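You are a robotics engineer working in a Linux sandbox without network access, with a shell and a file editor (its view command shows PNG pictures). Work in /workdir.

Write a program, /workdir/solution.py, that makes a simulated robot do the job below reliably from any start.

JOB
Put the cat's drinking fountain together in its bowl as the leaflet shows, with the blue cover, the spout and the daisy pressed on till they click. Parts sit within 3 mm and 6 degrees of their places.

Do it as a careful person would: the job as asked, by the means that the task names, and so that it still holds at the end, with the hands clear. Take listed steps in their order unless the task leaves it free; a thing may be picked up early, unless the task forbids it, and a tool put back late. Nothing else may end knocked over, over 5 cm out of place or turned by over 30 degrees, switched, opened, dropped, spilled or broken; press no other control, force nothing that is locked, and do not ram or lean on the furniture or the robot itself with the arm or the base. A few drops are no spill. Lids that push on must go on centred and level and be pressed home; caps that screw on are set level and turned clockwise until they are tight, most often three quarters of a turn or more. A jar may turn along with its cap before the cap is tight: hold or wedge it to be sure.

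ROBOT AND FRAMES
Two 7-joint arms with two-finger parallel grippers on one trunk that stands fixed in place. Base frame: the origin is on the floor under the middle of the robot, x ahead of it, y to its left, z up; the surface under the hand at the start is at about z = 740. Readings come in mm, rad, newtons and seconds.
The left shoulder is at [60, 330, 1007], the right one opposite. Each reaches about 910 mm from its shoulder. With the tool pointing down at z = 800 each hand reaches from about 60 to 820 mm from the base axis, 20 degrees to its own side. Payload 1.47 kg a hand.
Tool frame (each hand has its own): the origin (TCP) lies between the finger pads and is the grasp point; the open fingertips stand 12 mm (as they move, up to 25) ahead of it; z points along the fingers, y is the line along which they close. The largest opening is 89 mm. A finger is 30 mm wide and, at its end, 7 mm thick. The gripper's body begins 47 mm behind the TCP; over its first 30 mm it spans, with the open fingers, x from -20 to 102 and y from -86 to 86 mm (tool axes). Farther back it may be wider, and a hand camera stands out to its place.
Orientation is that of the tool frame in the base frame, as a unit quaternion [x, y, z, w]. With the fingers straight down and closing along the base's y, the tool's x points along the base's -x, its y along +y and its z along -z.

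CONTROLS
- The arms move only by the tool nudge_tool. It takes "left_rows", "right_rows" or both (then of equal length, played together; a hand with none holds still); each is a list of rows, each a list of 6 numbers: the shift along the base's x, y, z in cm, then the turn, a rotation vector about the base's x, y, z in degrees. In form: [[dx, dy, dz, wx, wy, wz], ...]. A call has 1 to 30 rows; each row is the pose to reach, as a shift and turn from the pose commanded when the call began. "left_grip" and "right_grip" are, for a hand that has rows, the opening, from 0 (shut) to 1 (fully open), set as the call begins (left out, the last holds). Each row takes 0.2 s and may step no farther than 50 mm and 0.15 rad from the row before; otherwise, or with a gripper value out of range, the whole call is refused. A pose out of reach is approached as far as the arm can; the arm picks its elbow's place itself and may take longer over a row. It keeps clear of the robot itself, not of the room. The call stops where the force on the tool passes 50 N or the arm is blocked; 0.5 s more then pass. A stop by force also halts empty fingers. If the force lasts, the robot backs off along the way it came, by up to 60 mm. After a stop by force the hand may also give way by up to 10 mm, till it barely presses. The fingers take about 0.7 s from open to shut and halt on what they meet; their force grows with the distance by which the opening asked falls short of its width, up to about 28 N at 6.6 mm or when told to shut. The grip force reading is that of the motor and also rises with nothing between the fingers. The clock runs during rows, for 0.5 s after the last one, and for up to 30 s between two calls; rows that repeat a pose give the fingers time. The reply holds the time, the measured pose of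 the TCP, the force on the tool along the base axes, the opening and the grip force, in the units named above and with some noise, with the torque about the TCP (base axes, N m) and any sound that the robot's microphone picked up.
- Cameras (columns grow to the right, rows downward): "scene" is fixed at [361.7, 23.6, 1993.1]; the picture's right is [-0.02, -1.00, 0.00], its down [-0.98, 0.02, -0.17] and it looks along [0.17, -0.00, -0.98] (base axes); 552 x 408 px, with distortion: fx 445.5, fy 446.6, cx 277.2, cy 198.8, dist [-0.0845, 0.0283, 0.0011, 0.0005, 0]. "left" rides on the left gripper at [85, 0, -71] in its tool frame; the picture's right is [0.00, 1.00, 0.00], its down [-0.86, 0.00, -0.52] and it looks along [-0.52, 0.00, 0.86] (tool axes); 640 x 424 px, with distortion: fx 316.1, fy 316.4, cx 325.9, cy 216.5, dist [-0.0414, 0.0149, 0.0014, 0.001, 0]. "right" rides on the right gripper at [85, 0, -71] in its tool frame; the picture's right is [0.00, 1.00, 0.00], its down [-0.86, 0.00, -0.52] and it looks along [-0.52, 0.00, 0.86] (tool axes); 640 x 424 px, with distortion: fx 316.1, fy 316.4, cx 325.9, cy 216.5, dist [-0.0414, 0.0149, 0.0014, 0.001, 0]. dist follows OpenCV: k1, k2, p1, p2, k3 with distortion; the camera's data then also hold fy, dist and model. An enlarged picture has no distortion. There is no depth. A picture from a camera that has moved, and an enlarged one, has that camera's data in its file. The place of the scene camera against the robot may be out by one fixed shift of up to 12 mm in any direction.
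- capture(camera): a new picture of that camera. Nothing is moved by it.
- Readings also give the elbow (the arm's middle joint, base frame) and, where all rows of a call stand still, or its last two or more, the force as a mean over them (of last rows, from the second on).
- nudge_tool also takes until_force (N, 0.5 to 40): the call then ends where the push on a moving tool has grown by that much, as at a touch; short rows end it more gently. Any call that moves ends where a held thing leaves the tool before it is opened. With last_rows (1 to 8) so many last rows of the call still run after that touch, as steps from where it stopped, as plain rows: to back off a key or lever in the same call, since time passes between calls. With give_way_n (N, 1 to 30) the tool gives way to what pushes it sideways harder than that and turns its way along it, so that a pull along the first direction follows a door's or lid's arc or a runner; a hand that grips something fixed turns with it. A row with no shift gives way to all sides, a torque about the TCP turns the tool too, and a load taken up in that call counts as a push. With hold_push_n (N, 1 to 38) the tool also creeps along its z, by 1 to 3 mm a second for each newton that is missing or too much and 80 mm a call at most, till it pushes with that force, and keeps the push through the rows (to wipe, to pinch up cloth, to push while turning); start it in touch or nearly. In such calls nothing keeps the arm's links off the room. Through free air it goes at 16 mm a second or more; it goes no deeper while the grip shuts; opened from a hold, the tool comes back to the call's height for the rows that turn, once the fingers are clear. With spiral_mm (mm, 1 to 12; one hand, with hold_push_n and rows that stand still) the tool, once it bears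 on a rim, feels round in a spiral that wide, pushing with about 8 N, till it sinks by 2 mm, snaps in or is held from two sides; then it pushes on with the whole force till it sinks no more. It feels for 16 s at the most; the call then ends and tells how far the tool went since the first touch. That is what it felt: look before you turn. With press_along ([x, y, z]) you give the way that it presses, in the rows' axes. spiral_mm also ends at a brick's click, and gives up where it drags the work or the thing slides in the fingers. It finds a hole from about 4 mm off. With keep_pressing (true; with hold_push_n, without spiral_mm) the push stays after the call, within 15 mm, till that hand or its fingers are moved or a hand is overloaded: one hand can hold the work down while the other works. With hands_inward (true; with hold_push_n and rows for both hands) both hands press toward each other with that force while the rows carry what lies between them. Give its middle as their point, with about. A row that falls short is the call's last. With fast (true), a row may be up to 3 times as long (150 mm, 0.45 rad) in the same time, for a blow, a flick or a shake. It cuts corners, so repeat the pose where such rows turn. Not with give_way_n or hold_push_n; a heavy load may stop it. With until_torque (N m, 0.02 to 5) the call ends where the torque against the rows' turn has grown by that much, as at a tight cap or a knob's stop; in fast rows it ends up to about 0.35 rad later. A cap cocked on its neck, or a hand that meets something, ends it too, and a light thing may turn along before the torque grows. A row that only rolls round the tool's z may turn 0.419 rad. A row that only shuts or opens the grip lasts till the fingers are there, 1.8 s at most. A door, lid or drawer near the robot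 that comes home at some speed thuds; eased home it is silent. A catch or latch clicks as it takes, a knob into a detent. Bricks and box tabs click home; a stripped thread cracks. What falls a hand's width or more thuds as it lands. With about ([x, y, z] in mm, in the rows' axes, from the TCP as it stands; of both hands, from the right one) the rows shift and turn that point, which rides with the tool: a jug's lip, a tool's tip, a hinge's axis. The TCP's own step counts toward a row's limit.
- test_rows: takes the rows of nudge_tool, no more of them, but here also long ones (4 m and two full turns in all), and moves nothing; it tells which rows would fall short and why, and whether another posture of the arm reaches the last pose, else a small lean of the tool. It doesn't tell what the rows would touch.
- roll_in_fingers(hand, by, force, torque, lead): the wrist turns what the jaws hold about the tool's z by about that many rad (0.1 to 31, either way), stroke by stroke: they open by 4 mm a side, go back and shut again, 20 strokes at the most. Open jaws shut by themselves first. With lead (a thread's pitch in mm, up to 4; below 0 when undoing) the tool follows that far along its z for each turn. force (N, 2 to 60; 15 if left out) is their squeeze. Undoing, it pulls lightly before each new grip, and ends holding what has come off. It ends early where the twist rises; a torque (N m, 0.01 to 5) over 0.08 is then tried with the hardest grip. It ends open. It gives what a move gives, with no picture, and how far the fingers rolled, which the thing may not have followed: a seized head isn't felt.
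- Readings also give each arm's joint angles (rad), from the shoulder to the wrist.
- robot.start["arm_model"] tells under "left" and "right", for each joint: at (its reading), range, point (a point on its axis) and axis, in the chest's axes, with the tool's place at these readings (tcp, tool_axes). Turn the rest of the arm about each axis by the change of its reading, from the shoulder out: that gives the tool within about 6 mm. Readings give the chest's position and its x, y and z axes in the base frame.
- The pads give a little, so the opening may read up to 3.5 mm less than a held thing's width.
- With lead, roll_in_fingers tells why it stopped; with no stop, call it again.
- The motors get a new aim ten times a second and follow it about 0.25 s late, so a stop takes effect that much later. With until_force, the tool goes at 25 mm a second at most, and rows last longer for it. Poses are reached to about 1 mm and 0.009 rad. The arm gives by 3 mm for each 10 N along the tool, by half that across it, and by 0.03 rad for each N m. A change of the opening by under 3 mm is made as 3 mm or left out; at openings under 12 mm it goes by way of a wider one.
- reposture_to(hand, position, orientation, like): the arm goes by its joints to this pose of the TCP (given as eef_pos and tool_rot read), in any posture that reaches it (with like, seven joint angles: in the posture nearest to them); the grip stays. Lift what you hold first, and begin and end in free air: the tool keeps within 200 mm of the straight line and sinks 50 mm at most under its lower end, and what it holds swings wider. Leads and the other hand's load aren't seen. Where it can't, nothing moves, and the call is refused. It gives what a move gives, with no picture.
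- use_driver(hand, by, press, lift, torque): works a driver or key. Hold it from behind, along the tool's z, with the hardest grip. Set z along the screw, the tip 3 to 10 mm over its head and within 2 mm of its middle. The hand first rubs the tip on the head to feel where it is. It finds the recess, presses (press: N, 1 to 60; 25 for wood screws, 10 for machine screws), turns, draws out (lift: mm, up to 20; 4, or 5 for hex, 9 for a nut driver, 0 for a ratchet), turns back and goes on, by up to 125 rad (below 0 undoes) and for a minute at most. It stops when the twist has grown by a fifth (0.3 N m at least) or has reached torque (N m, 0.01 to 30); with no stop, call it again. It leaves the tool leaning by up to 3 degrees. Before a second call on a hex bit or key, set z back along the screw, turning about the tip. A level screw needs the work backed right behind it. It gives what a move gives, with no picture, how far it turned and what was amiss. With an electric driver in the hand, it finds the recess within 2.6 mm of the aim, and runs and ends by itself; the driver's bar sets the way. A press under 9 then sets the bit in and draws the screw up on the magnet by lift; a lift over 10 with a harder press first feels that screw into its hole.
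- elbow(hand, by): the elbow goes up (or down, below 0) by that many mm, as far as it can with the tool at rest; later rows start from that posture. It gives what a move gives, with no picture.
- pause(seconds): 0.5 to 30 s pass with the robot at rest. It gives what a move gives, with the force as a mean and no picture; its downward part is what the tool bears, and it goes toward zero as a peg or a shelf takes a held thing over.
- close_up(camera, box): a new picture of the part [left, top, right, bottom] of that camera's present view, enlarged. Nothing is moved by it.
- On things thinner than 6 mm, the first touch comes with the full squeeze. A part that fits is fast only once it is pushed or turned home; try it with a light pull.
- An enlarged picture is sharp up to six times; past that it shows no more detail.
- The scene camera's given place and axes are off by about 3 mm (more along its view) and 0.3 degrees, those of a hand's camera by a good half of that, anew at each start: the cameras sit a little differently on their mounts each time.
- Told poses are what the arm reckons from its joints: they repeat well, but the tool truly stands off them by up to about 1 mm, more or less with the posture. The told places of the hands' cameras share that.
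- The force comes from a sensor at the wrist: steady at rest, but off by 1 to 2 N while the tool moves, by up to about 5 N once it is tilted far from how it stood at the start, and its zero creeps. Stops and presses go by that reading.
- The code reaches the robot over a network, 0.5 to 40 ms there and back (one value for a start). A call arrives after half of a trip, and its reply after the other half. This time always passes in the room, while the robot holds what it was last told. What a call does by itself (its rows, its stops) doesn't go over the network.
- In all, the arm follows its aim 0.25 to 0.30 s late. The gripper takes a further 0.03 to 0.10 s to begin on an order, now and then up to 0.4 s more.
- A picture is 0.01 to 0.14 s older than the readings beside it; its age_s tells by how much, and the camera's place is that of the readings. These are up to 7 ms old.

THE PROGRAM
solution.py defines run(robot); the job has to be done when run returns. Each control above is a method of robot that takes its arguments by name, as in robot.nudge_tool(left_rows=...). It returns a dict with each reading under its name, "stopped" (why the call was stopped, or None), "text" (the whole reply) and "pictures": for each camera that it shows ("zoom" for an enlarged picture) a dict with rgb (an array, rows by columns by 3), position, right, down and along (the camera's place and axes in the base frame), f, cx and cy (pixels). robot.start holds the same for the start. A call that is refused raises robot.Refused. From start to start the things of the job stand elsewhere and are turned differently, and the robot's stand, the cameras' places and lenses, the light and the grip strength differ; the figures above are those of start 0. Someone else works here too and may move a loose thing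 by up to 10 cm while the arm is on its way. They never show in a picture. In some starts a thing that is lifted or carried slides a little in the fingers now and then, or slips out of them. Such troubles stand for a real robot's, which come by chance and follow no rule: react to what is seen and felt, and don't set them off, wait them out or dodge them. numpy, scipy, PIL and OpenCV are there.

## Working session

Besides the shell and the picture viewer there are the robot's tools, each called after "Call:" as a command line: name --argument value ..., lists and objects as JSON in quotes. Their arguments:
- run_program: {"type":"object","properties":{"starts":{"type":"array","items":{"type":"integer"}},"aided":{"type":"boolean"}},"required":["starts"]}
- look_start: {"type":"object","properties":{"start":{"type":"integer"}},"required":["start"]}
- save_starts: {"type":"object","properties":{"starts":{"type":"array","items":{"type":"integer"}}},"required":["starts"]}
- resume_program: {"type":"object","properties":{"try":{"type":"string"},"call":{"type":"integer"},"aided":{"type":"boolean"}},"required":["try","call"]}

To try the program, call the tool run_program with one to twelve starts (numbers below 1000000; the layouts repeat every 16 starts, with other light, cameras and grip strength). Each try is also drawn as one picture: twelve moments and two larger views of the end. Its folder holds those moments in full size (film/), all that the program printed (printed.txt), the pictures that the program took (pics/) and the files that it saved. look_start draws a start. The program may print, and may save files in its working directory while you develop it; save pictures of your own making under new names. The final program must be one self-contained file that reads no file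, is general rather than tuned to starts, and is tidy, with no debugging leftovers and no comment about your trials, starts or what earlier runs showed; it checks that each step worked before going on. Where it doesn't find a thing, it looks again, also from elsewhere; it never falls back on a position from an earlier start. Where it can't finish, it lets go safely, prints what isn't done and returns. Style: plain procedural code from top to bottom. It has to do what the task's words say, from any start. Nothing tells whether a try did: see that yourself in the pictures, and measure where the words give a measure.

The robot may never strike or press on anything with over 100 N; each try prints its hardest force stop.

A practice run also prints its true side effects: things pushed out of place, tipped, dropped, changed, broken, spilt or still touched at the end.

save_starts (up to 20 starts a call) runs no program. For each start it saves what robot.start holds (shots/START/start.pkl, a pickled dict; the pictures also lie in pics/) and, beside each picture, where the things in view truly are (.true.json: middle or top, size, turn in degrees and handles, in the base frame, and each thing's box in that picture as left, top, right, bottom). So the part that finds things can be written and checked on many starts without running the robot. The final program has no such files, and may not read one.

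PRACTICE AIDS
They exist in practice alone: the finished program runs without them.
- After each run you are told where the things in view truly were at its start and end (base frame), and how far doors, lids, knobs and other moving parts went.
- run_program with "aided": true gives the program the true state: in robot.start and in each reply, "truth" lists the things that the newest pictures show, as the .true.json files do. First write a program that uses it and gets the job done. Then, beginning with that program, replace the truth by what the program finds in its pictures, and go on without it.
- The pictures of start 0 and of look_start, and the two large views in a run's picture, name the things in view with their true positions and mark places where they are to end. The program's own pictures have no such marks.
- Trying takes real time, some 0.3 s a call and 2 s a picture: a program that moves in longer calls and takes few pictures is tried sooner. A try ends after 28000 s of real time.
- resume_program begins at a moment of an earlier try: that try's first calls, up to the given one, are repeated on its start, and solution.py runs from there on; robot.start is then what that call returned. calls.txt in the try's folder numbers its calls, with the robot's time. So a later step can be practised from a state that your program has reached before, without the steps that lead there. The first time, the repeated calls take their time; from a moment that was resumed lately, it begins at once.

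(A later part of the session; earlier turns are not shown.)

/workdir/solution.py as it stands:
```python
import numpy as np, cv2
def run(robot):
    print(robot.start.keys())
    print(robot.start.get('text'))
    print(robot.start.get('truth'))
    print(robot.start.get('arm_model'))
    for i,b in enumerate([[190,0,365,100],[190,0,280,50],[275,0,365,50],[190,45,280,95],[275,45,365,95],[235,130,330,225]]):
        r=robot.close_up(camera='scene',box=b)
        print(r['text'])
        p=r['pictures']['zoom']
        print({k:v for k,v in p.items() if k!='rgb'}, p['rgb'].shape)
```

View /workdir/pics/leaf.png

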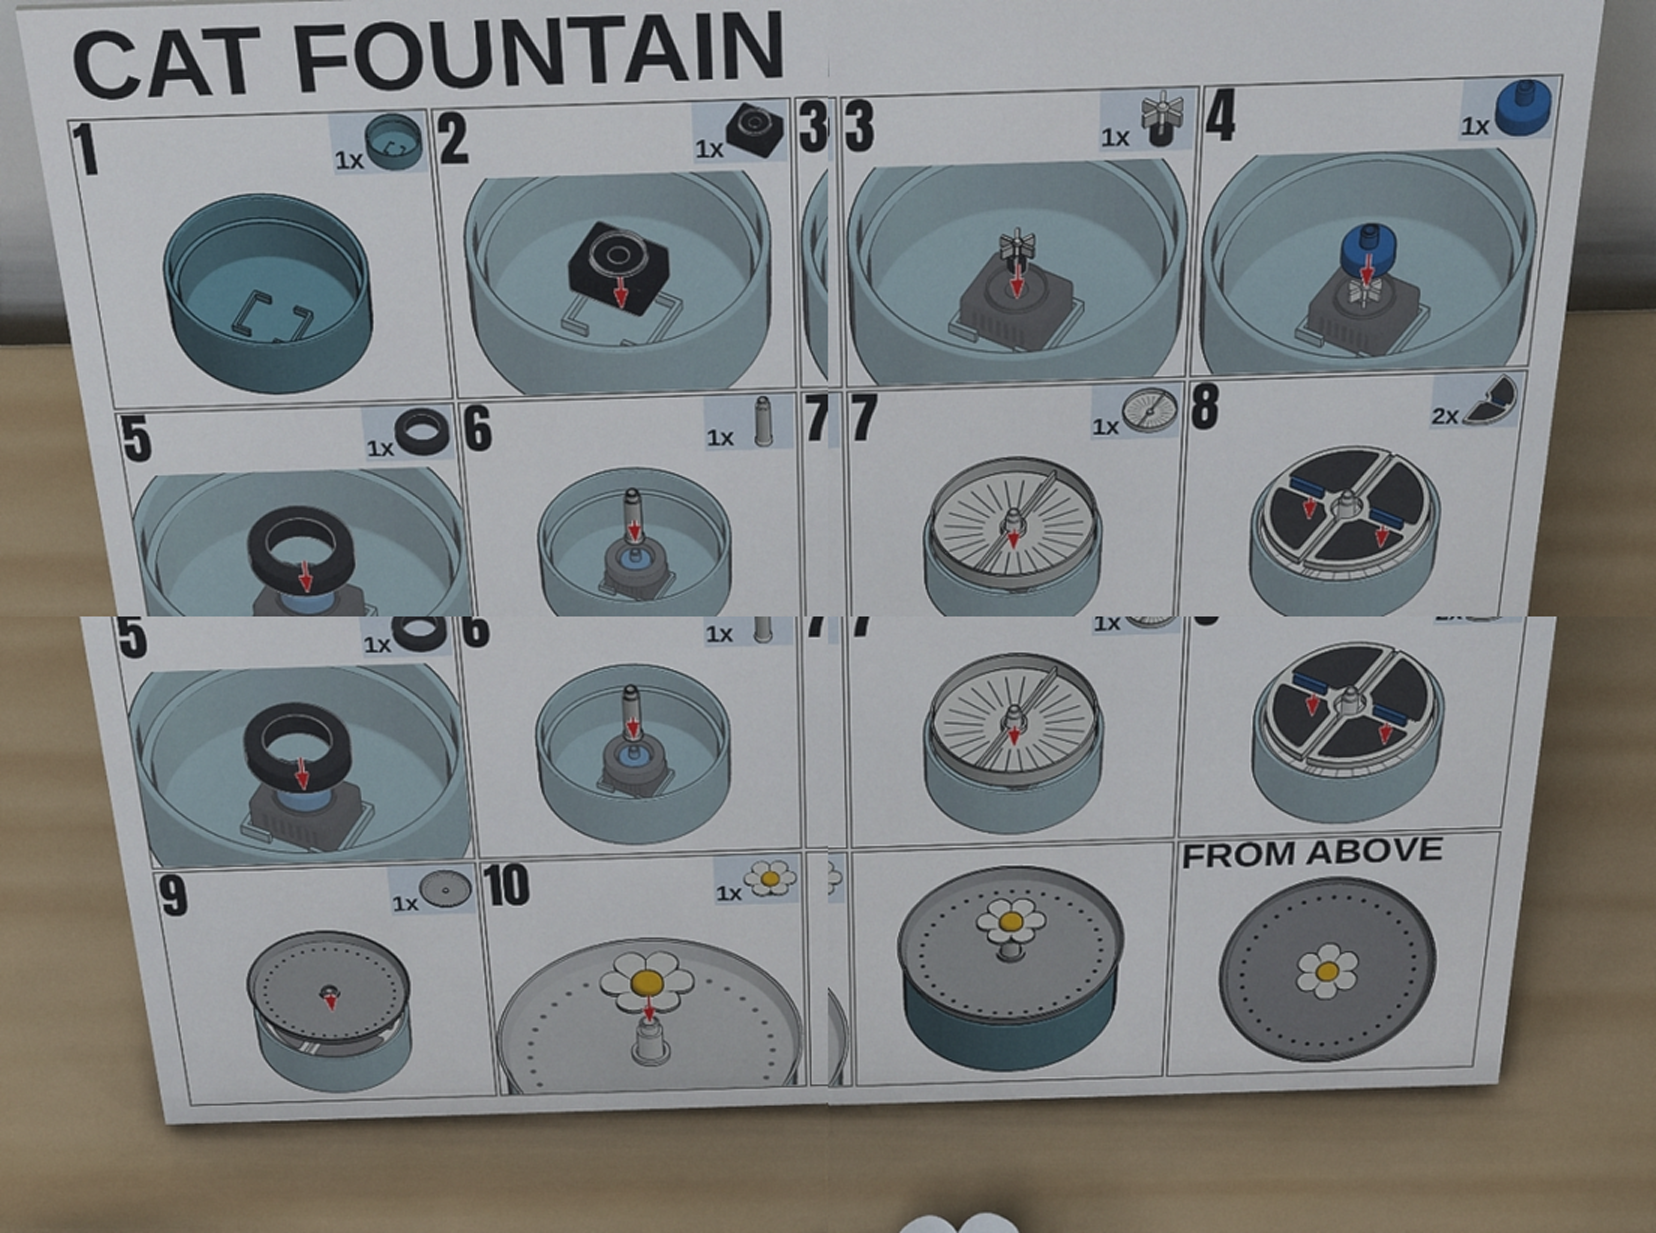

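View /workdir/pics/leaf2.png

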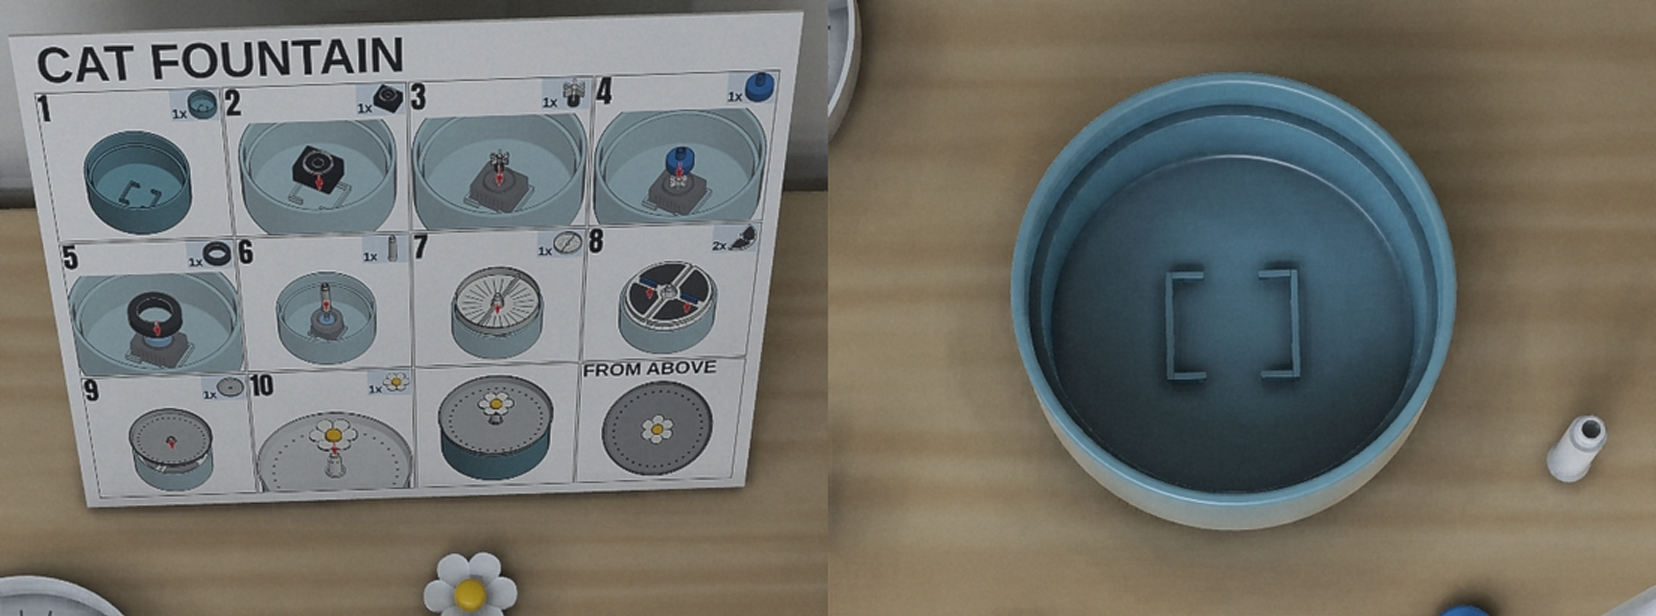

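```bash
cd /workdir; python3 -c "
import cv2, numpy as np, pickle, json
ims=[]
for s in range(16):
    d=pickle.load(open(f'shots/{s}/start.pkl','rb'))
    im=d['pictures']['scene']['rgb'][:,:,::-1].copy()
    cv2.putText(im,str(s),(5,20),0,0.7,(0,0,255),2)
    ims.append(im)
    p=d['pictures']
    print(s,d['left_eef_pos'],d['right_eef_pos'],d['chest position'],p['scene']['position'],p['scene']['along'],p['scene']['f'],p['left']['f'],p['right']['f'],p['scene']['rgb'].shape,p['left']['rgb'].shape)
for k in range(2):
    a=np.vstack([np.hstack(ims[8*k+i*3:8*k+i*3+3] if i<2 else ims[8*k+6:8*k+8]+[ims[0]*0]) for i in range(3)])
    cv2.imwrite(f'pics/lay{k}.png',a)
T={}
for s in range(16):
    seen=set()
    for c in ['scene','left','right']:
        for t in json.load(open(f'shots/{s}/pics/000_{c}.true.json'))['things']:
            key=(t['name'],tuple(t['centre']))
            if key in seen: continue
            seen.add(key)
            T.setdefault(t['name'],[]).append((s,t['centre'],t['size'],t['yaw'],t['tilt'],t['foot_top_z']))
for n in T:
    print(n)
    for x in T[n]: print('  ',x)
"
```

```text
0 [431.7, 167.9, 1001.3] [437.7, -149.8, 1021.7] [0.0, 0.0, 1006.9] [ 361.7   23.6 1993.1] [ 0.1723 -0.0037 -0.985 ] 445.5 316.1 316.1 (408, 552, 3) (424, 640, 3)
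1 [441.9, 137.1, 1009.2] [402.0, -229.1, 1072.5] [-0.1, -0.1, 1007.0] [ 362.5 -176.6 1928.6] [ 0.1173  0.1696 -0.9785] 424.0 316.1 316.1 (408, 552, 3) (424, 640, 3)
2 [460.0, 51.0, 1032.7] [362.0, -288.2, 1081.7] [-0.2, -0.1, 1007.2] [ 382.3  -47.5 1926.5] [ 0.1479 -0.0633 -0.987 ] 390.6 316.1 316.1 (408, 552, 3) (424, 640, 3)
3 [379.1, 98.7, 1088.3] [397.4, -237.3, 1079.2] [0.0, -0.2, 1006.8] [ 205.6 -307.1 1869.8] [ 0.3357  0.1857 -0.9235] 415.3 316.1 316.1 (408, 552, 3) (424, 640, 3)
4 [446.5, 231.1, 1077.4] [421.8, -190.6, 1056.0] [-0.1, -0.2, 1007.0] [ 336.3 -241.4 1938.4] [ 0.1979  0.2146 -0.9564] 391.7 316.1 316.1 (408, 552, 3) (424, 640, 3)
5 [412.6, 210.0, 1019.1] [449.4, -111.7, 1031.4] [-0.0, -0.0, 1007.0] [ 316.4  -61.9 1960.6] [ 0.2248  0.0809 -0.971 ] 445.6 316.1 316.1 (408, 552, 3) (424, 640, 3)
6 [444.3, 129.1, 1053.7] [389.5, -251.1, 1100.7] [0.0, -0.0, 1007.0] [ 144.  -112.4 1896.7] [ 0.3634  0.0427 -0.9307] 463.4 316.1 316.1 (408, 552, 3) (424, 640, 3)
7 [427.1, 178.4, 1070.2] [410.3, -214.1, 1051.4] [0.2, -0.1, 1007.0] [ 390.1 -324.2 1920.3] [ 0.163   0.2667 -0.9499] 452.3 316.1 316.1 (408, 552, 3) (424, 640, 3)
8 [454.7, 86.4, 1016.1] [420.2, -195.2, 1055.5] [0.0, -0.1, 1006.9] [ 451.3 -218.5 1929.3] [ 0.1845  0.1101 -0.9767] 427.7 316.1 316.1 (408, 552, 3) (424, 640, 3)
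9 [418.2, 198.2, 1081.5] [419.8, -193.8, 1041.9] [-0.0, 0.0, 1006.9] [ 422.5   61.4 1902.1] [ 0.1229 -0.0173 -0.9923] 387.4 316.1 316.1 (408, 552, 3) (424, 640, 3)
10 [384.2, 258.2, 1110.2] [384.4, -72.9, 1080.3] [0.1, 0.2, 1007.0] [ 226.2 -119.9 1892.6] [ 0.3105  0.1871 -0.932 ] 442.7 316.1 316.1 (408, 552, 3) (424, 640, 3)
11 [421.7, 190.8, 1035.2] [433.1, -163.2, 1057.8] [-0.1, 0.1, 1007.0] [ 403.3 -216.6 1988.7] [ 0.1725  0.1984 -0.9648] 413.1 316.1 316.1 (408, 552, 3) (424, 640, 3)
12 [486.6, 271.0, 1000.3] [495.7, -248.7, 1002.6] [0.1, 0.0, 1007.0] [ 271.1  131.6 1987. ] [ 0.1812 -0.0139 -0.9834] 402.6 316.1 316.1 (408, 552, 3) (424, 640, 3)
13 [383.5, 79.7, 1088.7] [458.2, -355.6, 1038.0] [-0.1, 0.2, 1007.1] [ 374.8 -235.5 1943.6] [ 0.209   0.1493 -0.9664] 444.6 316.1 316.1 (408, 552, 3) (424, 640, 3)
14 [467.4, 213.8, 1016.5] [408.7, -217.3, 1044.5] [-0.0, -0.1, 1007.1] [ 152.9 -187.8 1915.3] [ 0.3701  0.1906 -0.9092] 424.4 316.1 316.1 (408, 552, 3) (424, 640, 3)
15 [430.0, 171.2, 1027.1] [465.1, -245.2, 1003.5] [-0.0, -0.1, 1007.0] [ 324.  -326.5 1929. ] [ 0.1889  0.2294 -0.9548] 425.0 316.1 316.1 (408, 552, 3) (424, 640, 3)
cordless pump motor
   (0, [555.0, 206.0, 756.0], [50.0, 40.0, 33.0], 174.0, 0, [740.0, 773.0])
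   (1, [435.0, -12.0, 756.0], [50.0, 40.0, 33.0], -124.0, 0, [740.0, 773.0])
   (2, [478.0, -19.0, 756.0], [50.0, 40.0, 33.0], -91.0, 0, [740.0, 773.0])
   (3, [724.0, 83.0, 756.0], [50.0, 40.0, 33.0], 92.0, 0, [740.0, 773.0])
   (4, [734.0, 254.0, 756.0], [50.0, 40.0, 33.0], 92.0, 0, [740.0, 773.0])
   (5, [609.0, 270.0, 756.0], [50.0, 40.0, 33.0], -58.0, 0, [740.0, 773.0])
   (6, [721.0, 116.0, 756.0], [50.0, 40.0, 33.0], 43.0, 0, [740.0, 773.0])
   (7, [439.0, -53.0, 756.0], [50.0, 40.0, 33.0], 65.0, 0, [740.0, 773.0])
   (8, [622.0, 360.0, 756.0], [50.0, 40.0, 33.0], -98.0, 0, [740.0, 773.0])
   (9, [716.0, 192.0, 756.0], [50.0, 40.0, 33.0], -54.0, 0, [740.0, 773.0])
   (10, [364.0, 338.0, 756.0], [50.0, 40.0, 33.0], 150.0, 0, [740.0, 773.0])
   (11, [534.0, -140.0, 756.0], [50.0, 40.0, 33.0], 12.0, 0, [740.0, 773.0])
   (12, [802.0, 95.0, 756.0], [50.0, 40.0, 33.0], 84.0, 0, [740.0, 773.0])
   (13, [388.0, 91.0, 756.0], [50.0, 40.0, 33.0], -67.0, 0, [740.0, 773.0])
   (14, [721.0, 191.0, 756.0], [50.0, 40.0, 33.0], 133.0, 0, [740.0, 773.0])
   (15, [523.0, 152.0, 756.0], [50.0, 40.0, 33.0], -141.0, 0, [740.0, 773.0])
pump rotor
   (0, [425.0, -96.0, 753.0], [20.0, 18.0, 26.0], -178.0, 0, [740.0, 766.0])
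   (1, [570.0, 207.0, 753.0], [20.0, 18.0, 26.0], -173.0, 0, [740.0, 766.0])
   (2, [800.0, 94.0, 753.0], [20.0, 18.0, 26.0], -105.0, 0, [740.0, 766.0])
   (3, [582.0, 83.0, 753.0], [20.0, 18.0, 26.0], -11.0, 0, [740.0, 766.0])
   (4, [409.0, 125.0, 753.0], [20.0, 18.0, 26.0], -124.0, 0, [740.0, 766.0])
   (5, [777.0, 176.0, 753.0], [20.0, 18.0, 26.0], -129.0, 0, [740.0, 766.0])
   (6, [546.0, 85.0, 753.0], [20.0, 18.0, 26.0], -147.0, 0, [740.0, 766.0])
   (7, [474.0, 113.0, 753.0], [20.0, 18.0, 26.0], -163.0, 0, [740.0, 766.0])
   (8, [525.0, -115.0, 753.0], [20.0, 18.0, 26.0], -63.0, 0, [740.0, 766.0])
   (9, [481.0, 356.0, 753.0], [20.0, 18.0, 26.0], 164.0, 0, [740.0, 766.0])
   (10, [460.0, 135.0, 753.0], [20.0, 18.0, 26.0], -130.0, 0, [740.0, 766.0])
   (11, [669.0, 163.0, 753.0], [20.0, 18.0, 26.0], 146.0, 0, [740.0, 766.0])
   (12, [406.0, 117.0, 753.0], [20.0, 18.0, 26.0], -43.0, 0, [740.0, 766.0])
   (13, [808.0, 3.0, 753.0], [20.0, 18.0, 26.0], 138.0, 0, [740.0, 766.0])
   (14, [620.0, 253.0, 753.0], [20.0, 18.0, 26.0], -6.0, 0, [740.0, 766.0])
   (15, [749.0, -143.0, 753.0], [20.0, 18.0, 26.0], 159.0, 0, [740.0, 766.0])
foam ring
   (0, [462.0, 99.0, 749.0], [58.0, 58.0, 18.0], -107.0, 0, [740.0, 758.0])
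   (1, [465.0, -128.0, 749.0], [58.0, 58.0, 18.0], 32.0, 0, [740.0, 758.0])
   (2, [486.0, -134.0, 749.0], [58.0, 58.0, 18.0], 83.0, 0, [740.0, 758.0])
   (3, [451.0, 99.0, 749.0], [58.0, 58.0, 18.0], -78.0, 0, [740.0, 758.0])
   (4, [374.0, -136.0, 749.0], [58.0, 58.0, 18.0], 86.0, 0, [740.0, 758.0])
   (5, [462.0, 102.0, 749.0], [58.0, 58.0, 18.0], 110.0, 0, [740.0, 758.0])
   (6, [811.0, -45.0, 749.0], [58.0, 58.0, 18.0], -117.0, 0, [740.0, 758.0])
   (7, [648.0, -221.0, 749.0], [58.0, 58.0, 18.0], -171.0, 0, [740.0, 758.0])
   (8, [543.0, -199.0, 749.0], [58.0, 58.0, 18.0], 171.0, 0, [740.0, 758.0])
   (9, [823.0, -106.0, 749.0], [58.0, 58.0, 18.0], -103.0, 0, [740.0, 758.0])
   (10, [477.0, 46.0, 749.0], [58.0, 58.0, 18.0], 62.0, 0, [740.0, 758.0])
   (11, [442.0, 38.0, 749.0], [58.0, 58.0, 18.0], 179.0, 0, [740.0, 758.0])
   (12, [545.0, -129.0, 749.0], [58.0, 58.0, 18.0], 116.0, 0, [740.0, 758.0])
   (13, [796.0, -140.0, 749.0], [58.0, 58.0, 18.0], 32.0, 0, [740.0, 758.0])
   (14, [462.0, -23.0, 749.0], [58.0, 58.0, 18.0], 12.0, 0, [740.0, 758.0])
   (15, [781.0, -38.0, 749.0], [58.0, 58.0, 18.0], -107.0, 0, [740.0, 758.0])
filter tray
   (0, [768.0, 250.0, 753.0], [171.0, 171.0, 26.0], 12.0, 0, [740.0, 766.0])
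   (1, [732.0, 308.0, 753.0], [171.0, 171.0, 26.0], -95.0, 0, [740.0, 766.0])
   (2, [795.0, 249.0, 753.0], [171.0, 171.0, 26.0], -12.0, 0, [740.0, 766.0])
   (3, [846.0, 248.0, 753.0], [171.0, 171.0, 26.0], -95.0, 0, [740.0, 766.0])
   (4, [735.0, 455.0, 753.0], [171.0, 171.0, 26.0], -118.0, 0, [740.0, 766.0])
   (5, [749.0, 473.0, 753.0], [171.0, 171.0, 26.0], 1.0, 0, [740.0, 766.0])
   (6, [768.0, 337.0, 753.0], [171.0, 171.0, 26.0], 115.0, 0, [740.0, 766.0])
   (7, [741.0, 196.0, 753.0], [171.0, 171.0, 26.0], 0.0, 0, [740.0, 766.0])
   (8, [795.0, 262.0, 753.0], [171.0, 171.0, 26.0], 93.0, 0, [740.0, 766.0])
   (9, [808.0, 339.0, 753.0], [171.0, 171.0, 26.0], 83.0, 0, [740.0, 766.0])
   (10, [732.0, 398.0, 753.0], [171.0, 171.0, 26.0], 36.0, 0, [740.0, 766.0])
   (11, [743.0, 326.0, 753.0], [171.0, 171.0, 26.0], 96.0, 0, [740.0, 766.0])
   (12, [688.0, 436.0, 753.0], [171.0, 171.0, 26.0], -25.0, 0, [740.0, 766.0])
   (13, [733.0, 253.0, 753.0], [171.0, 171.0, 26.0], 176.0, 0, [740.0, 766.0])
   (14, [774.0, 388.0, 753.0], [171.0, 171.0, 26.0], 160.0, 0, [740.0, 766.0])
   (15, [731.0, 337.0, 753.0], [171.0, 171.0, 26.0], -160.0, 0, [740.0, 766.0])
carbon filter
   (0, [575.0, 386.0, 752.0], [78.0, 161.0, 24.0], 163.0, 0, [740.0, 764.0])
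   (0, [486.0, -357.0, 752.0], [78.0, 161.0, 24.0], -124.0, 0, [740.0, 764.0])
   (1, [368.0, 253.0, 752.0], [78.0, 161.0, 24.0], -97.0, 0, [740.0, 764.0])
   (1, [506.0, -360.0, 752.0], [78.0, 161.0, 24.0], 146.0, 0, [740.0, 764.0])
   (2, [534.0, 219.0, 752.0], [78.0, 161.0, 24.0], -46.0, 0, [740.0, 764.0])
   (2, [398.0, -314.0, 752.0], [78.0, 161.0, 24.0], -95.0, 0, [740.0, 764.0])
   (3, [498.0, 232.0, 752.0], [78.0, 161.0, 24.0], 93.0, 0, [740.0, 764.0])
   (3, [387.0, -248.0, 752.0], [78.0, 161.0, 24.0], -104.0, 0, [740.0, 764.0])
   (4, [520.0, 307.0, 752.0], [78.0, 161.0, 24.0], 153.0, 0, [740.0, 764.0])
   (4, [473.0, -307.0, 752.0], [78.0, 161.0, 24.0], 60.0, 0, [740.0, 764.0])
   (5, [407.0, 215.0, 752.0], [78.0, 161.0, 24.0], -84.0, 0, [740.0, 764.0])
   (5, [572.0, -231.0, 752.0], [78.0, 161.0, 24.0], 22.0, 0, [740.0, 764.0])
   (6, [433.0, -10.0, 752.0], [78.0, 161.0, 24.0], 173.0, 0, [740.0, 764.0])
   (6, [527.0, -347.0, 752.0], [78.0, 161.0, 24.0], -28.0, 0, [740.0, 764.0])
   (7, [512.0, 343.0, 752.0], [78.0, 161.0, 24.0], -177.0, 0, [740.0, 764.0])
   (7, [449.0, -173.0, 752.0], [78.0, 161.0, 24.0], 69.0, 0, [740.0, 764.0])
   (8, [457.0, 39.0, 752.0], [78.0, 161.0, 24.0], -180.0, 0, [740.0, 764.0])
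   (8, [461.0, -357.0, 752.0], [78.0, 161.0, 24.0], -167.0, 0, [740.0, 764.0])
   (9, [440.0, 69.0, 752.0], [78.0, 161.0, 24.0], 169.0, 0, [740.0, 764.0])
   (9, [490.0, -274.0, 752.0], [78.0, 161.0, 24.0], -50.0, 0, [740.0, 764.0])
   (10, [512.0, 387.0, 752.0], [78.0, 161.0, 24.0], 30.0, 0, [740.0, 764.0])
   (10, [443.0, -281.0, 752.0], [78.0, 161.0, 24.0], -170.0, 0, [740.0, 764.0])
   (11, [534.0, 424.0, 752.0], [78.0, 161.0, 24.0], -50.0, 0, [740.0, 764.0])
   (11, [522.0, -313.0, 752.0], [78.0, 161.0, 24.0], -115.0, 0, [740.0, 764.0])
   (12, [375.0, 343.0, 752.0], [78.0, 161.0, 24.0], 50.0, 0, [740.0, 764.0])
   (12, [391.0, -138.0, 752.0], [78.0, 161.0, 24.0], 64.0, 0, [740.0, 764.0])
   (13, [558.0, 143.0, 752.0], [78.0, 161.0, 24.0], -6.0, 0, [740.0, 764.0])
   (13, [437.0, -350.0, 752.0], [78.0, 161.0, 24.0], 7.0, 0, [740.0, 764.0])
   (14, [418.0, 310.0, 752.0], [78.0, 161.0, 24.0], 55.0, 0, [740.0, 764.0])
   (14, [479.0, -270.0, 752.0], [78.0, 161.0, 24.0], 69.0, 0, [740.0, 764.0])
   (15, [458.0, 295.0, 752.0], [78.0, 161.0, 24.0], 16.0, 0, [740.0, 764.0])
   (15, [437.0, 5.0, 752.0], [78.0, 161.0, 24.0], -174.0, 0, [740.0, 764.0])
drinking dish
   (0, [839.0, -380.0, 748.0], [192.0, 192.0, 16.0], 30.0, 0, [740.0, 756.0])
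   (1, [752.0, -349.0, 748.0], [192.0, 192.0, 16.0], 91.0, 0, [740.0, 756.0])
   (2, [701.0, -494.0, 748.0], [192.0, 192.0, 16.0], -106.0, 0, [740.0, 756.0])
   (3, [740.0, -508.0, 748.0], [192.0, 192.0, 16.0], 83.0, 0, [740.0, 756.0])
   (4, [769.0, -248.0, 748.0], [192.0, 192.0, 16.0], 64.0, 0, [740.0, 756.0])
   (5, [788.0, -247.0, 748.0], [192.0, 192.0, 16.0], 17.0, 0, [740.0, 756.0])
   (6, [745.0, -379.0, 748.0], [192.0, 192.0, 16.0], 61.0, 0, [740.0, 756.0])
   (7, [751.0, -398.0, 748.0], [192.0, 192.0, 16.0], -102.0, 0, [740.0, 756.0])
   (8, [710.0, -440.0, 748.0], [192.0, 192.0, 16.0], -121.0, 0, [740.0, 756.0])
   (9, [733.0, -278.0, 748.0], [192.0, 192.0, 16.0], 78.0, 0, [740.0, 756.0])
   (10, [695.0, -283.0, 748.0], [192.0, 192.0, 16.0], -167.0, 0, [740.0, 756.0])
   (11, [865.0, -377.0, 748.0], [192.0, 192.0, 16.0], 172.0, 0, [740.0, 756.0])
   (12, [761.0, -279.0, 748.0], [192.0, 192.0, 16.0], 138.0, 0, [740.0, 756.0])
   (13, [693.0, -440.0, 748.0], [192.0, 192.0, 16.0], 36.0, 0, [740.0, 756.0])
   (14, [742.0, -375.0, 748.0], [192.0, 192.0, 16.0], 20.0, 0, [740.0, 756.0])
   (15, [696.0, -445.0, 748.0], [192.0, 192.0, 16.0], 49.0, 0, [740.0, 756.0])
rotor cover
   (0, [490.0, -96.0, 753.0], [30.0, 30.0, 27.0], 33.0, 0, [740.0, 767.0])
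   (1, [814.0, -72.0, 753.0], [30.0, 30.0, 27.0], -102.0, 0, [740.0, 767.0])
   (2, [769.0, 14.0, 753.0], [30.0, 30.0, 27.0], -177.0, 0, [740.0, 767.0])
   (3, [473.0, -122.0, 753.0], [30.0, 30.0, 27.0], -15.0, 0, [740.0, 767.0])
   (4, [470.0, 121.0, 753.0], [30.0, 30.0, 27.0], -130.0, 0, [740.0, 767.0])
   (5, [565.0, 456.0, 753.0], [30.0, 30.0, 27.0], -37.0, 0, [740.0, 767.0])
   (6, [476.0, 342.0, 753.0], [30.0, 30.0, 27.0], -38.0, 0, [740.0, 767.0])
   (7, [597.0, 248.0, 753.0], [30.0, 30.0, 27.0], 172.0, 0, [740.0, 767.0])
   (8, [591.0, 194.0, 753.0], [30.0, 30.0, 27.0], -27.0, 0, [740.0, 767.0])
   (9, [486.0, 217.0, 753.0], [30.0, 30.0, 27.0], 37.0, 0, [740.0, 767.0])
   (10, [842.0, 82.0, 753.0], [30.0, 30.0, 27.0], -58.0, 0, [740.0, 767.0])
   (11, [543.0, 130.0, 753.0], [30.0, 30.0, 27.0], 174.0, 0, [740.0, 767.0])
   (12, [791.0, 271.0, 753.0], [30.0, 30.0, 27.0], 145.0, 0, [740.0, 767.0])
   (13, [477.0, 4.0, 753.0], [30.0, 30.0, 27.0], 48.0, 0, [740.0, 767.0])
   (14, [500.0, 106.0, 753.0], [30.0, 30.0, 27.0], -66.0, 0, [740.0, 767.0])
   (15, [777.0, 83.0, 753.0], [30.0, 30.0, 27.0], 71.0, 0, [740.0, 767.0])
riser spout
   (0, [569.0, -146.0, 779.0], [19.0, 19.0, 78.0], -101.0, 0, [740.0, 818.0])
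   (1, [751.0, -51.0, 779.0], [19.0, 19.0, 78.0], -56.0, 0, [740.0, 818.0])
   (2, [540.0, -222.0, 779.0], [19.0, 19.0, 78.0], -115.0, 0, [740.0, 818.0])
   (3, [657.0, -228.0, 779.0], [19.0, 19.0, 78.0], -115.0, 0, [740.0, 818.0])
   (4, [568.0, -74.0, 779.0], [19.0, 19.0, 78.0], -117.0, 0, [740.0, 818.0])
   (5, [556.0, -38.0, 779.0], [19.0, 19.0, 78.0], -101.0, 0, [740.0, 818.0])
   (6, [594.0, -195.0, 779.0], [19.0, 19.0, 78.0], -65.0, 0, [740.0, 818.0])
   (7, [754.0, -62.0, 779.0], [19.0, 19.0, 78.0], -67.0, 0, [740.0, 818.0])
   (8, [721.0, -191.0, 779.0], [19.0, 19.0, 78.0], -60.0, 0, [740.0, 818.0])
   (9, [638.0, -131.0, 779.0], [19.0, 19.0, 78.0], -66.0, 0, [740.0, 818.0])
   (10, [767.0, 3.0, 779.0], [19.0, 19.0, 78.0], -96.0, 0, [740.0, 818.0])
   (11, [684.0, -168.0, 779.0], [19.0, 19.0, 78.0], -110.0, 0, [740.0, 818.0])
   (12, [653.0, -63.0, 779.0], [19.0, 19.0, 78.0], -67.0, 0, [740.0, 818.0])
   (13, [655.0, -224.0, 779.0], [19.0, 19.0, 78.0], -77.0, 0, [740.0, 818.0])
   (14, [687.0, -134.0, 779.0], [19.0, 19.0, 78.0], -119.0, 0, [740.0, 818.0])
   (15, [656.0, -188.0, 779.0], [19.0, 19.0, 78.0], -103.0, 0, [740.0, 818.0])
plastic daisy
   (0, [836.0, -29.0, 754.0], [54.0, 54.0, 28.0], 122.0, 0, [740.0, 768.0])
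   (1, [707.0, 162.0, 754.0], [54.0, 54.0, 28.0], -147.0, 0, [740.0, 768.0])
   (2, [619.0, -284.0, 754.0], [54.0, 54.0, 28.0], 73.0, 0, [740.0, 768.0])
   (3, [774.0, -64.0, 754.0], [54.0, 54.0, 28.0], 112.0, 0, [740.0, 768.0])
   (4, [435.0, -28.0, 754.0], [54.0, 54.0, 28.0], -57.0, 0, [740.0, 768.0])
   (5, [431.0, -55.0, 754.0], [54.0, 54.0, 28.0], 44.0, 0, [740.0, 768.0])
   (6, [464.0, -206.0, 754.0], [54.0, 54.0, 28.0], 109.0, 0, [740.0, 768.0])
   (7, [816.0, -75.0, 754.0], [54.0, 54.0, 28.0], -10.0, 0, [740.0, 768.0])
   (8, [824.0, -59.0, 754.0], [54.0, 54.0, 28.0], -113.0, 0, [740.0, 768.0])
   (9, [565.0, -91.0, 754.0], [54.0, 54.0, 28.0], 177.0, 0, [740.0, 768.0])
   (10, [578.0, -86.0, 754.0], [54.0, 54.0, 28.0], -166.0, 0, [740.0, 768.0])
   (11, [770.0, 88.0, 754.0], [54.0, 54.0, 28.0], 169.0, 0, [740.0, 768.0])
   (12, [464.0, 1.0, 754.0], [54.0, 54.0, 28.0], 144.0, 0, [740.0, 768.0])
   (13, [557.0, -249.0, 754.0], [54.0, 54.0, 28.0], 40.0, 0, [740.0, 768.0])
   (14, [822.0, 120.0, 754.0], [54.0, 54.0, 28.0], 177.0, 0, [740.0, 768.0])
   (15, [542.0, -232.0, 754.0], [54.0, 54.0, 28.0], -24.0, 0, [740.0, 768.0])
fountain bowl
   (0, [630.0, 0.0, 785.0], [184.0, 184.0, 90.0], -90.0, 0, [740.0, 830.0])
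   (1, [630.0, 0.0, 785.0], [184.0, 184.0, 90.0], -90.0, 0, [740.0, 830.0])
   (2, [630.0, -50.0, 785.0], [184.0, 184.0, 90.0], -90.0, 0, [740.0, 830.0])
   (3, [630.0, -100.0, 785.0], [184.0, 184.0, 90.0], -90.0, 0, [740.0, 830.0])
   (4, [630.0, 100.0, 785.0], [184.0, 184.0, 90.0], -90.0, 0, [740.0, 830.0])
   (5, [630.0, 100.0, 785.0], [184.0, 184.0, 90.0], -90.0, 0, [740.0, 830.0])
   (6, [630.0, -50.0, 785.0], [184.0, 184.0, 90.0], -90.0, 0, [740.0, 830.0])
   (7, [630.0, 0.0, 785.0], [184.0, 184.0, 90.0], -90.0, 0, [740.0, 830.0])
   (8, [680.0, -50.0, 785.0], [184.0, 184.0, 90.0], -90.0, 0, [740.0, 830.0])
   (9, [630.0, 50.0, 785.0], [184.0, 184.0, 90.0], -90.0, 0, [740.0, 830.0])
   (10, [630.0, 100.0, 785.0], [184.0, 184.0, 90.0], -90.0, 0, [740.0, 830.0])
   (11, [630.0, 0.0, 785.0], [184.0, 184.0, 90.0], -90.0, 0, [740.0, 830.0])
   (12, [630.0, 100.0, 785.0], [184.0, 184.0, 90.0], -90.0, 0, [740.0, 830.0])
   (13, [630.0, -100.0, 785.0], [184.0, 184.0, 90.0], -90.0, 0, [740.0, 830.0])
   (14, [630.0, 50.0, 785.0], [184.0, 184.0, 90.0], -90.0, 0, [740.0, 830.0])
   (15, [630.0, 0.0, 785.0], [184.0, 184.0, 90.0], -90.0, 0, [740.0, 830.0])
```

View /workdir/pics/lay0.png

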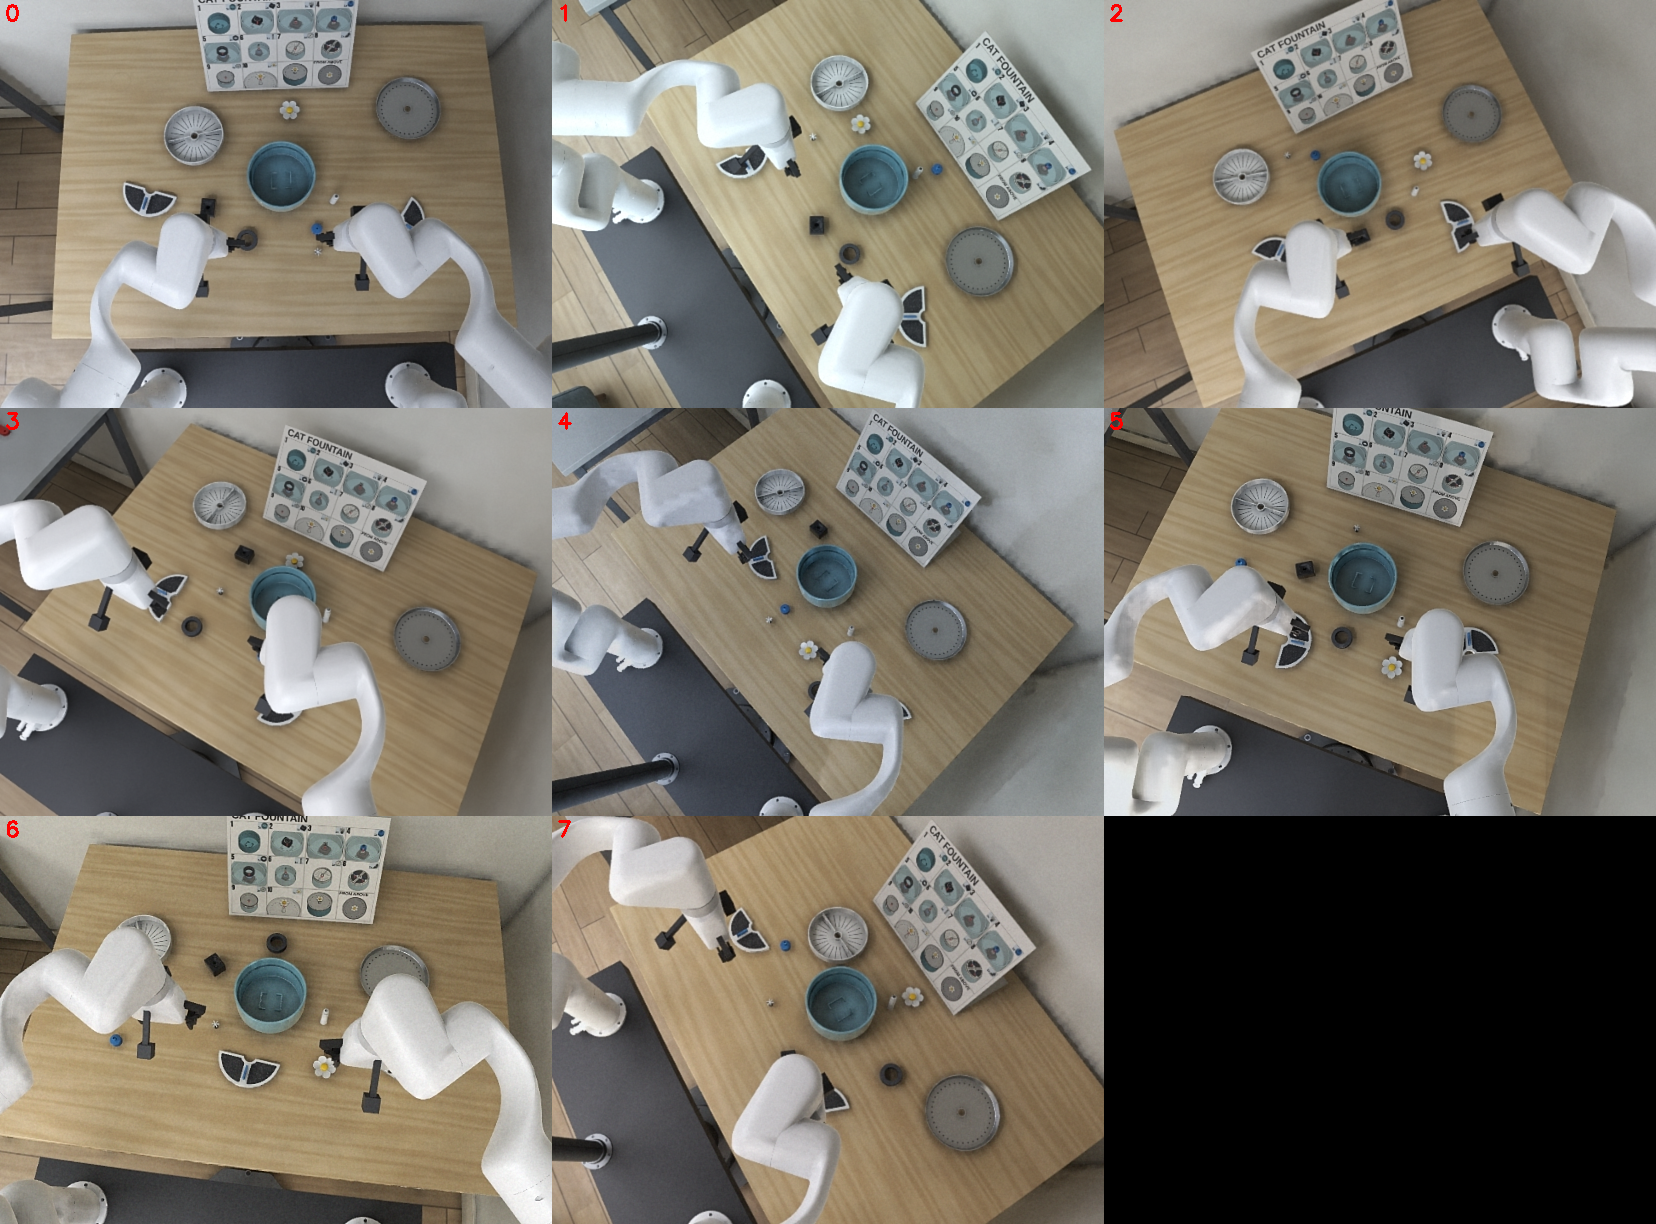

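View /workdir/pics/lay1.png

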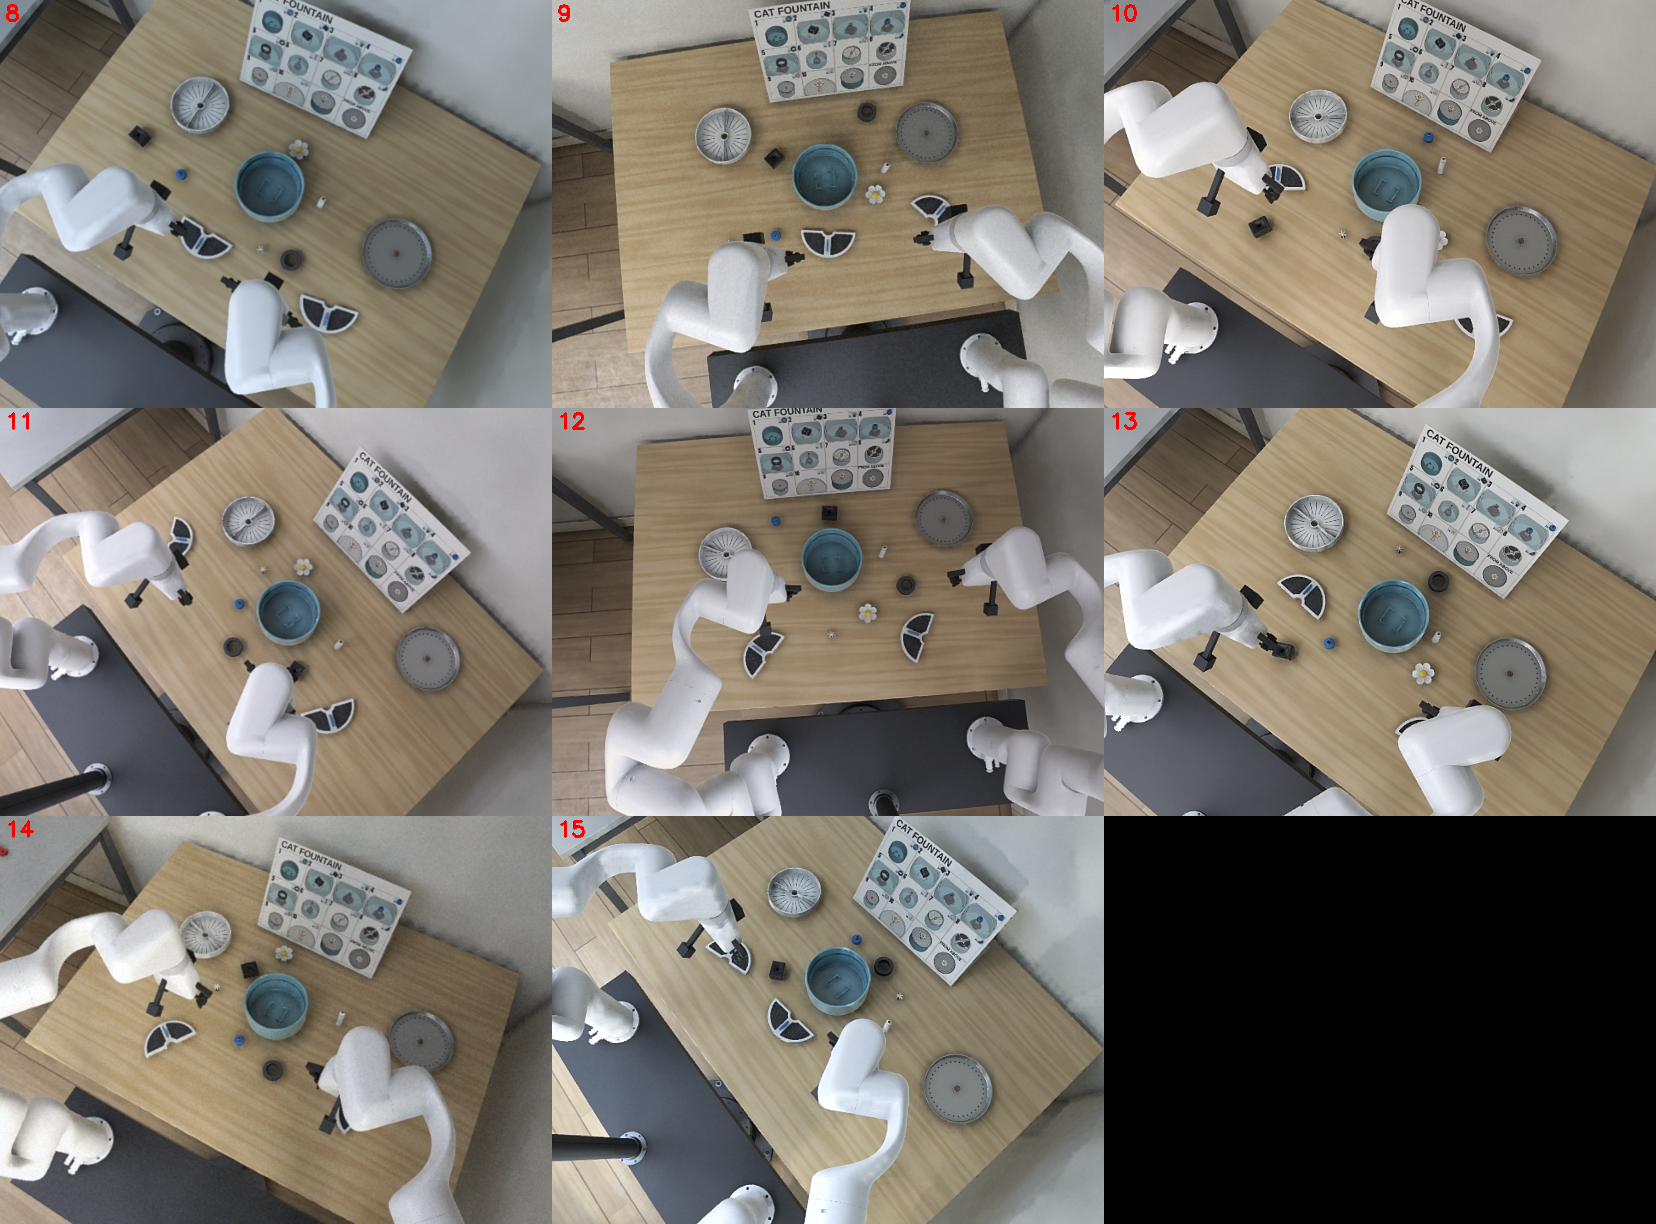

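```bash
cd /workdir; mkdir -p dev; cat > dev/base.py <<'EOF'
import numpy as np, cv2, time
from scipy.spatial.transform import Rotation as Rot
S={}
def upd(r):
    S['r']=r
    return r
def pose(h):
    r=S['r']
    return np.array(r[h+'_eef_pos'],float), Rot.from_quat(r[h+'_tool_rot'])
def down(yaw,pitch=0,roll=0):
    # yaw: turn about base z from the home orientation; pitch about tool y
    return Rot.from_euler('z',yaw,degrees=True)*Rot.from_quat([0,1,0,0])*Rot.from_euler('y',pitch,degrees=True)*Rot.from_euler('x',roll,degrees=True)
def brief(r,h):
    return f"t={r['t']:.1f} {h} p={r[h+'_eef_pos']} q={r[h+'_tool_rot']} F={r[h+'_force']} M={r[h+'_moment']} gap={r[h+'_finger_gap']} gf={r[h+'_grasp_force']} stop={r['stopped']} pics={list(r.get('pictures',{}))}"
def move(h,p=None,R=None,grip=None,step=45,astep=0.14,hold=0,verbose=True,**kw):
    robot=S['robot']
    for it in range(5):
        p0,R0=pose(h)
        pt=p0 if p is None else np.array(p,float)
        Rt=R0 if R is None else R
        d=pt-p0; w=(Rt*R0.inv()).as_rotvec()
        n=int(max(1,np.ceil(np.linalg.norm(d)/step),np.ceil(np.linalg.norm(w)/astep)))
        m=min(n,30-hold)
        rows=[list(d*(i+1)/n/10)+list(np.degrees(w)*(i+1)/n) for i in range(m)]
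        rows+=[rows[-1]]*hold
        a={h+'_rows':[[float(x) for x in r] for r in rows]}
        if grip is not None: a[h+'_grip']=float(grip)
        r=upd(robot.nudge_tool(**a,**kw))
        if verbose: print('move',np.round(pt,1),'->',brief(r,h))
        if m==n or r['stopped']: break
    return r
def truth(name,r=None,k=0):
    r=r or S['start']
    return [t for t in r['truth'] if t['name']==name][k]
def proj(pic,P):
    P=np.atleast_2d(P)-np.array(pic['position'])
    z=P@np.array(pic['along']); x=P@np.array(pic['right'])/z; y=P@np.array(pic['down'])/z
    if 'dist' in pic:
        k1,k2,p1,p2,k3=pic['dist']; r2=x*x+y*y; s=1+k1*r2+k2*r2*r2
        x,y=x*s+2*p1*x*y+p2*(r2+2*x*x), y*s+p1*(r2+2*y*y)+2*p2*x*y
    return np.stack([pic['f']*x+pic['cx'],pic.get('fy',pic['f'])*y+pic['cy']],1)
CAM=np.array([85,0,-71.]); ALONG=np.array([-0.5169,0,0.8561])
def handpic(h):
    p,R=pose(h)
    return dict(position=p+R.apply(CAM),right=R.apply([0,1,0]),down=R.apply([-0.8561,0,-0.5169]),along=R.apply(ALONG),f=316.1,fy=316.4,cx=325.9,cy=216.5,dist=[-0.0414,0.0149,0.0014,0.001,0])
def zoom(h,P,rad):
    pic=handpic(h)
    uv=proj(pic,P)[0]; d=(np.array(P)-pic['position'])@pic['along']
    s=rad*316/d
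    box=[int(max(0,uv[0]-s*1.5)),int(max(0,uv[1]-s)),int(min(640,uv[0]+s*1.5)),int(min(424,uv[1]+s))]
    r=S['robot'].close_up(camera=h,box=box)
    return r['pictures']['zoom']
def init(robot):
    S['robot']=robot; S['start']=robot.start; upd(robot.start)
EOF
cat > dev/e1.py <<'EOF'
def run(robot):
    init(robot)
    import os; print(os.getcwd(), os.listdir('.'))
    t0=time.time()
    r=move('left',[450,250,1000],down(0))
    print(r['text'], r.keys(), time.time()-t0)
    def look(h,P,yaw,pitch,dist,rad,off=-0.25):
        R=down(yaw,pitch)
        ray=R.apply(ALONG+off*np.array([-0.8561,0,-0.5169])); ray/=np.linalg.norm(ray)
        p=np.array(P)-ray*dist-R.apply(CAM)
        p0,_=pose(h)
        move(h,[p0[0],p0[1],max(p0[2],920)])
        move(h,[p[0],p[1],max(p[2],920)],R)
        move(h,p,R,hold=1)
        zoom(h,P,rad)
    c=lambda n,k=0: truth(n,k=k)['centre']
    look('left',c('cordless pump motor'),0,0,170,35)
    look('left',c('cordless pump motor'),-90,0,170,35,off=0.2)
    look('left',c('foam ring'),0,0,170,40)
    look('left',c('filter tray'),0,0,230,95)
    look('left',c('filter tray'),0,0,230,30,off=0.2)
    look('left',c('carbon filter'),0,0,200,85)
    look('left',c('carbon filter'),70,0,200,50,off=0.1)
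    move('left',[450,300,1000],down(0))
    look('right',c('pump rotor'),0,0,160,25)
    look('right',c('pump rotor'),0,0,160,25,off=0.25)
    look('right',c('rotor cover'),0,0,160,25)
    look('right',c('rotor cover'),0,0,160,25,off=0.25)
    look('right',c('riser spout'),0,0,200,50,off=0.1)
    look('right',c('plastic daisy'),0,0,170,35,off=0.2)
    look('right',c('drinking dish'),0,0,240,100,off=0.1)
    look('right',c('fountain bowl'),0,0,240,100,off=-0.2)
    print(time.time()-t0)
EOF
cat dev/base.py dev/e1.py > solution.py
```

```text
(no output)
```

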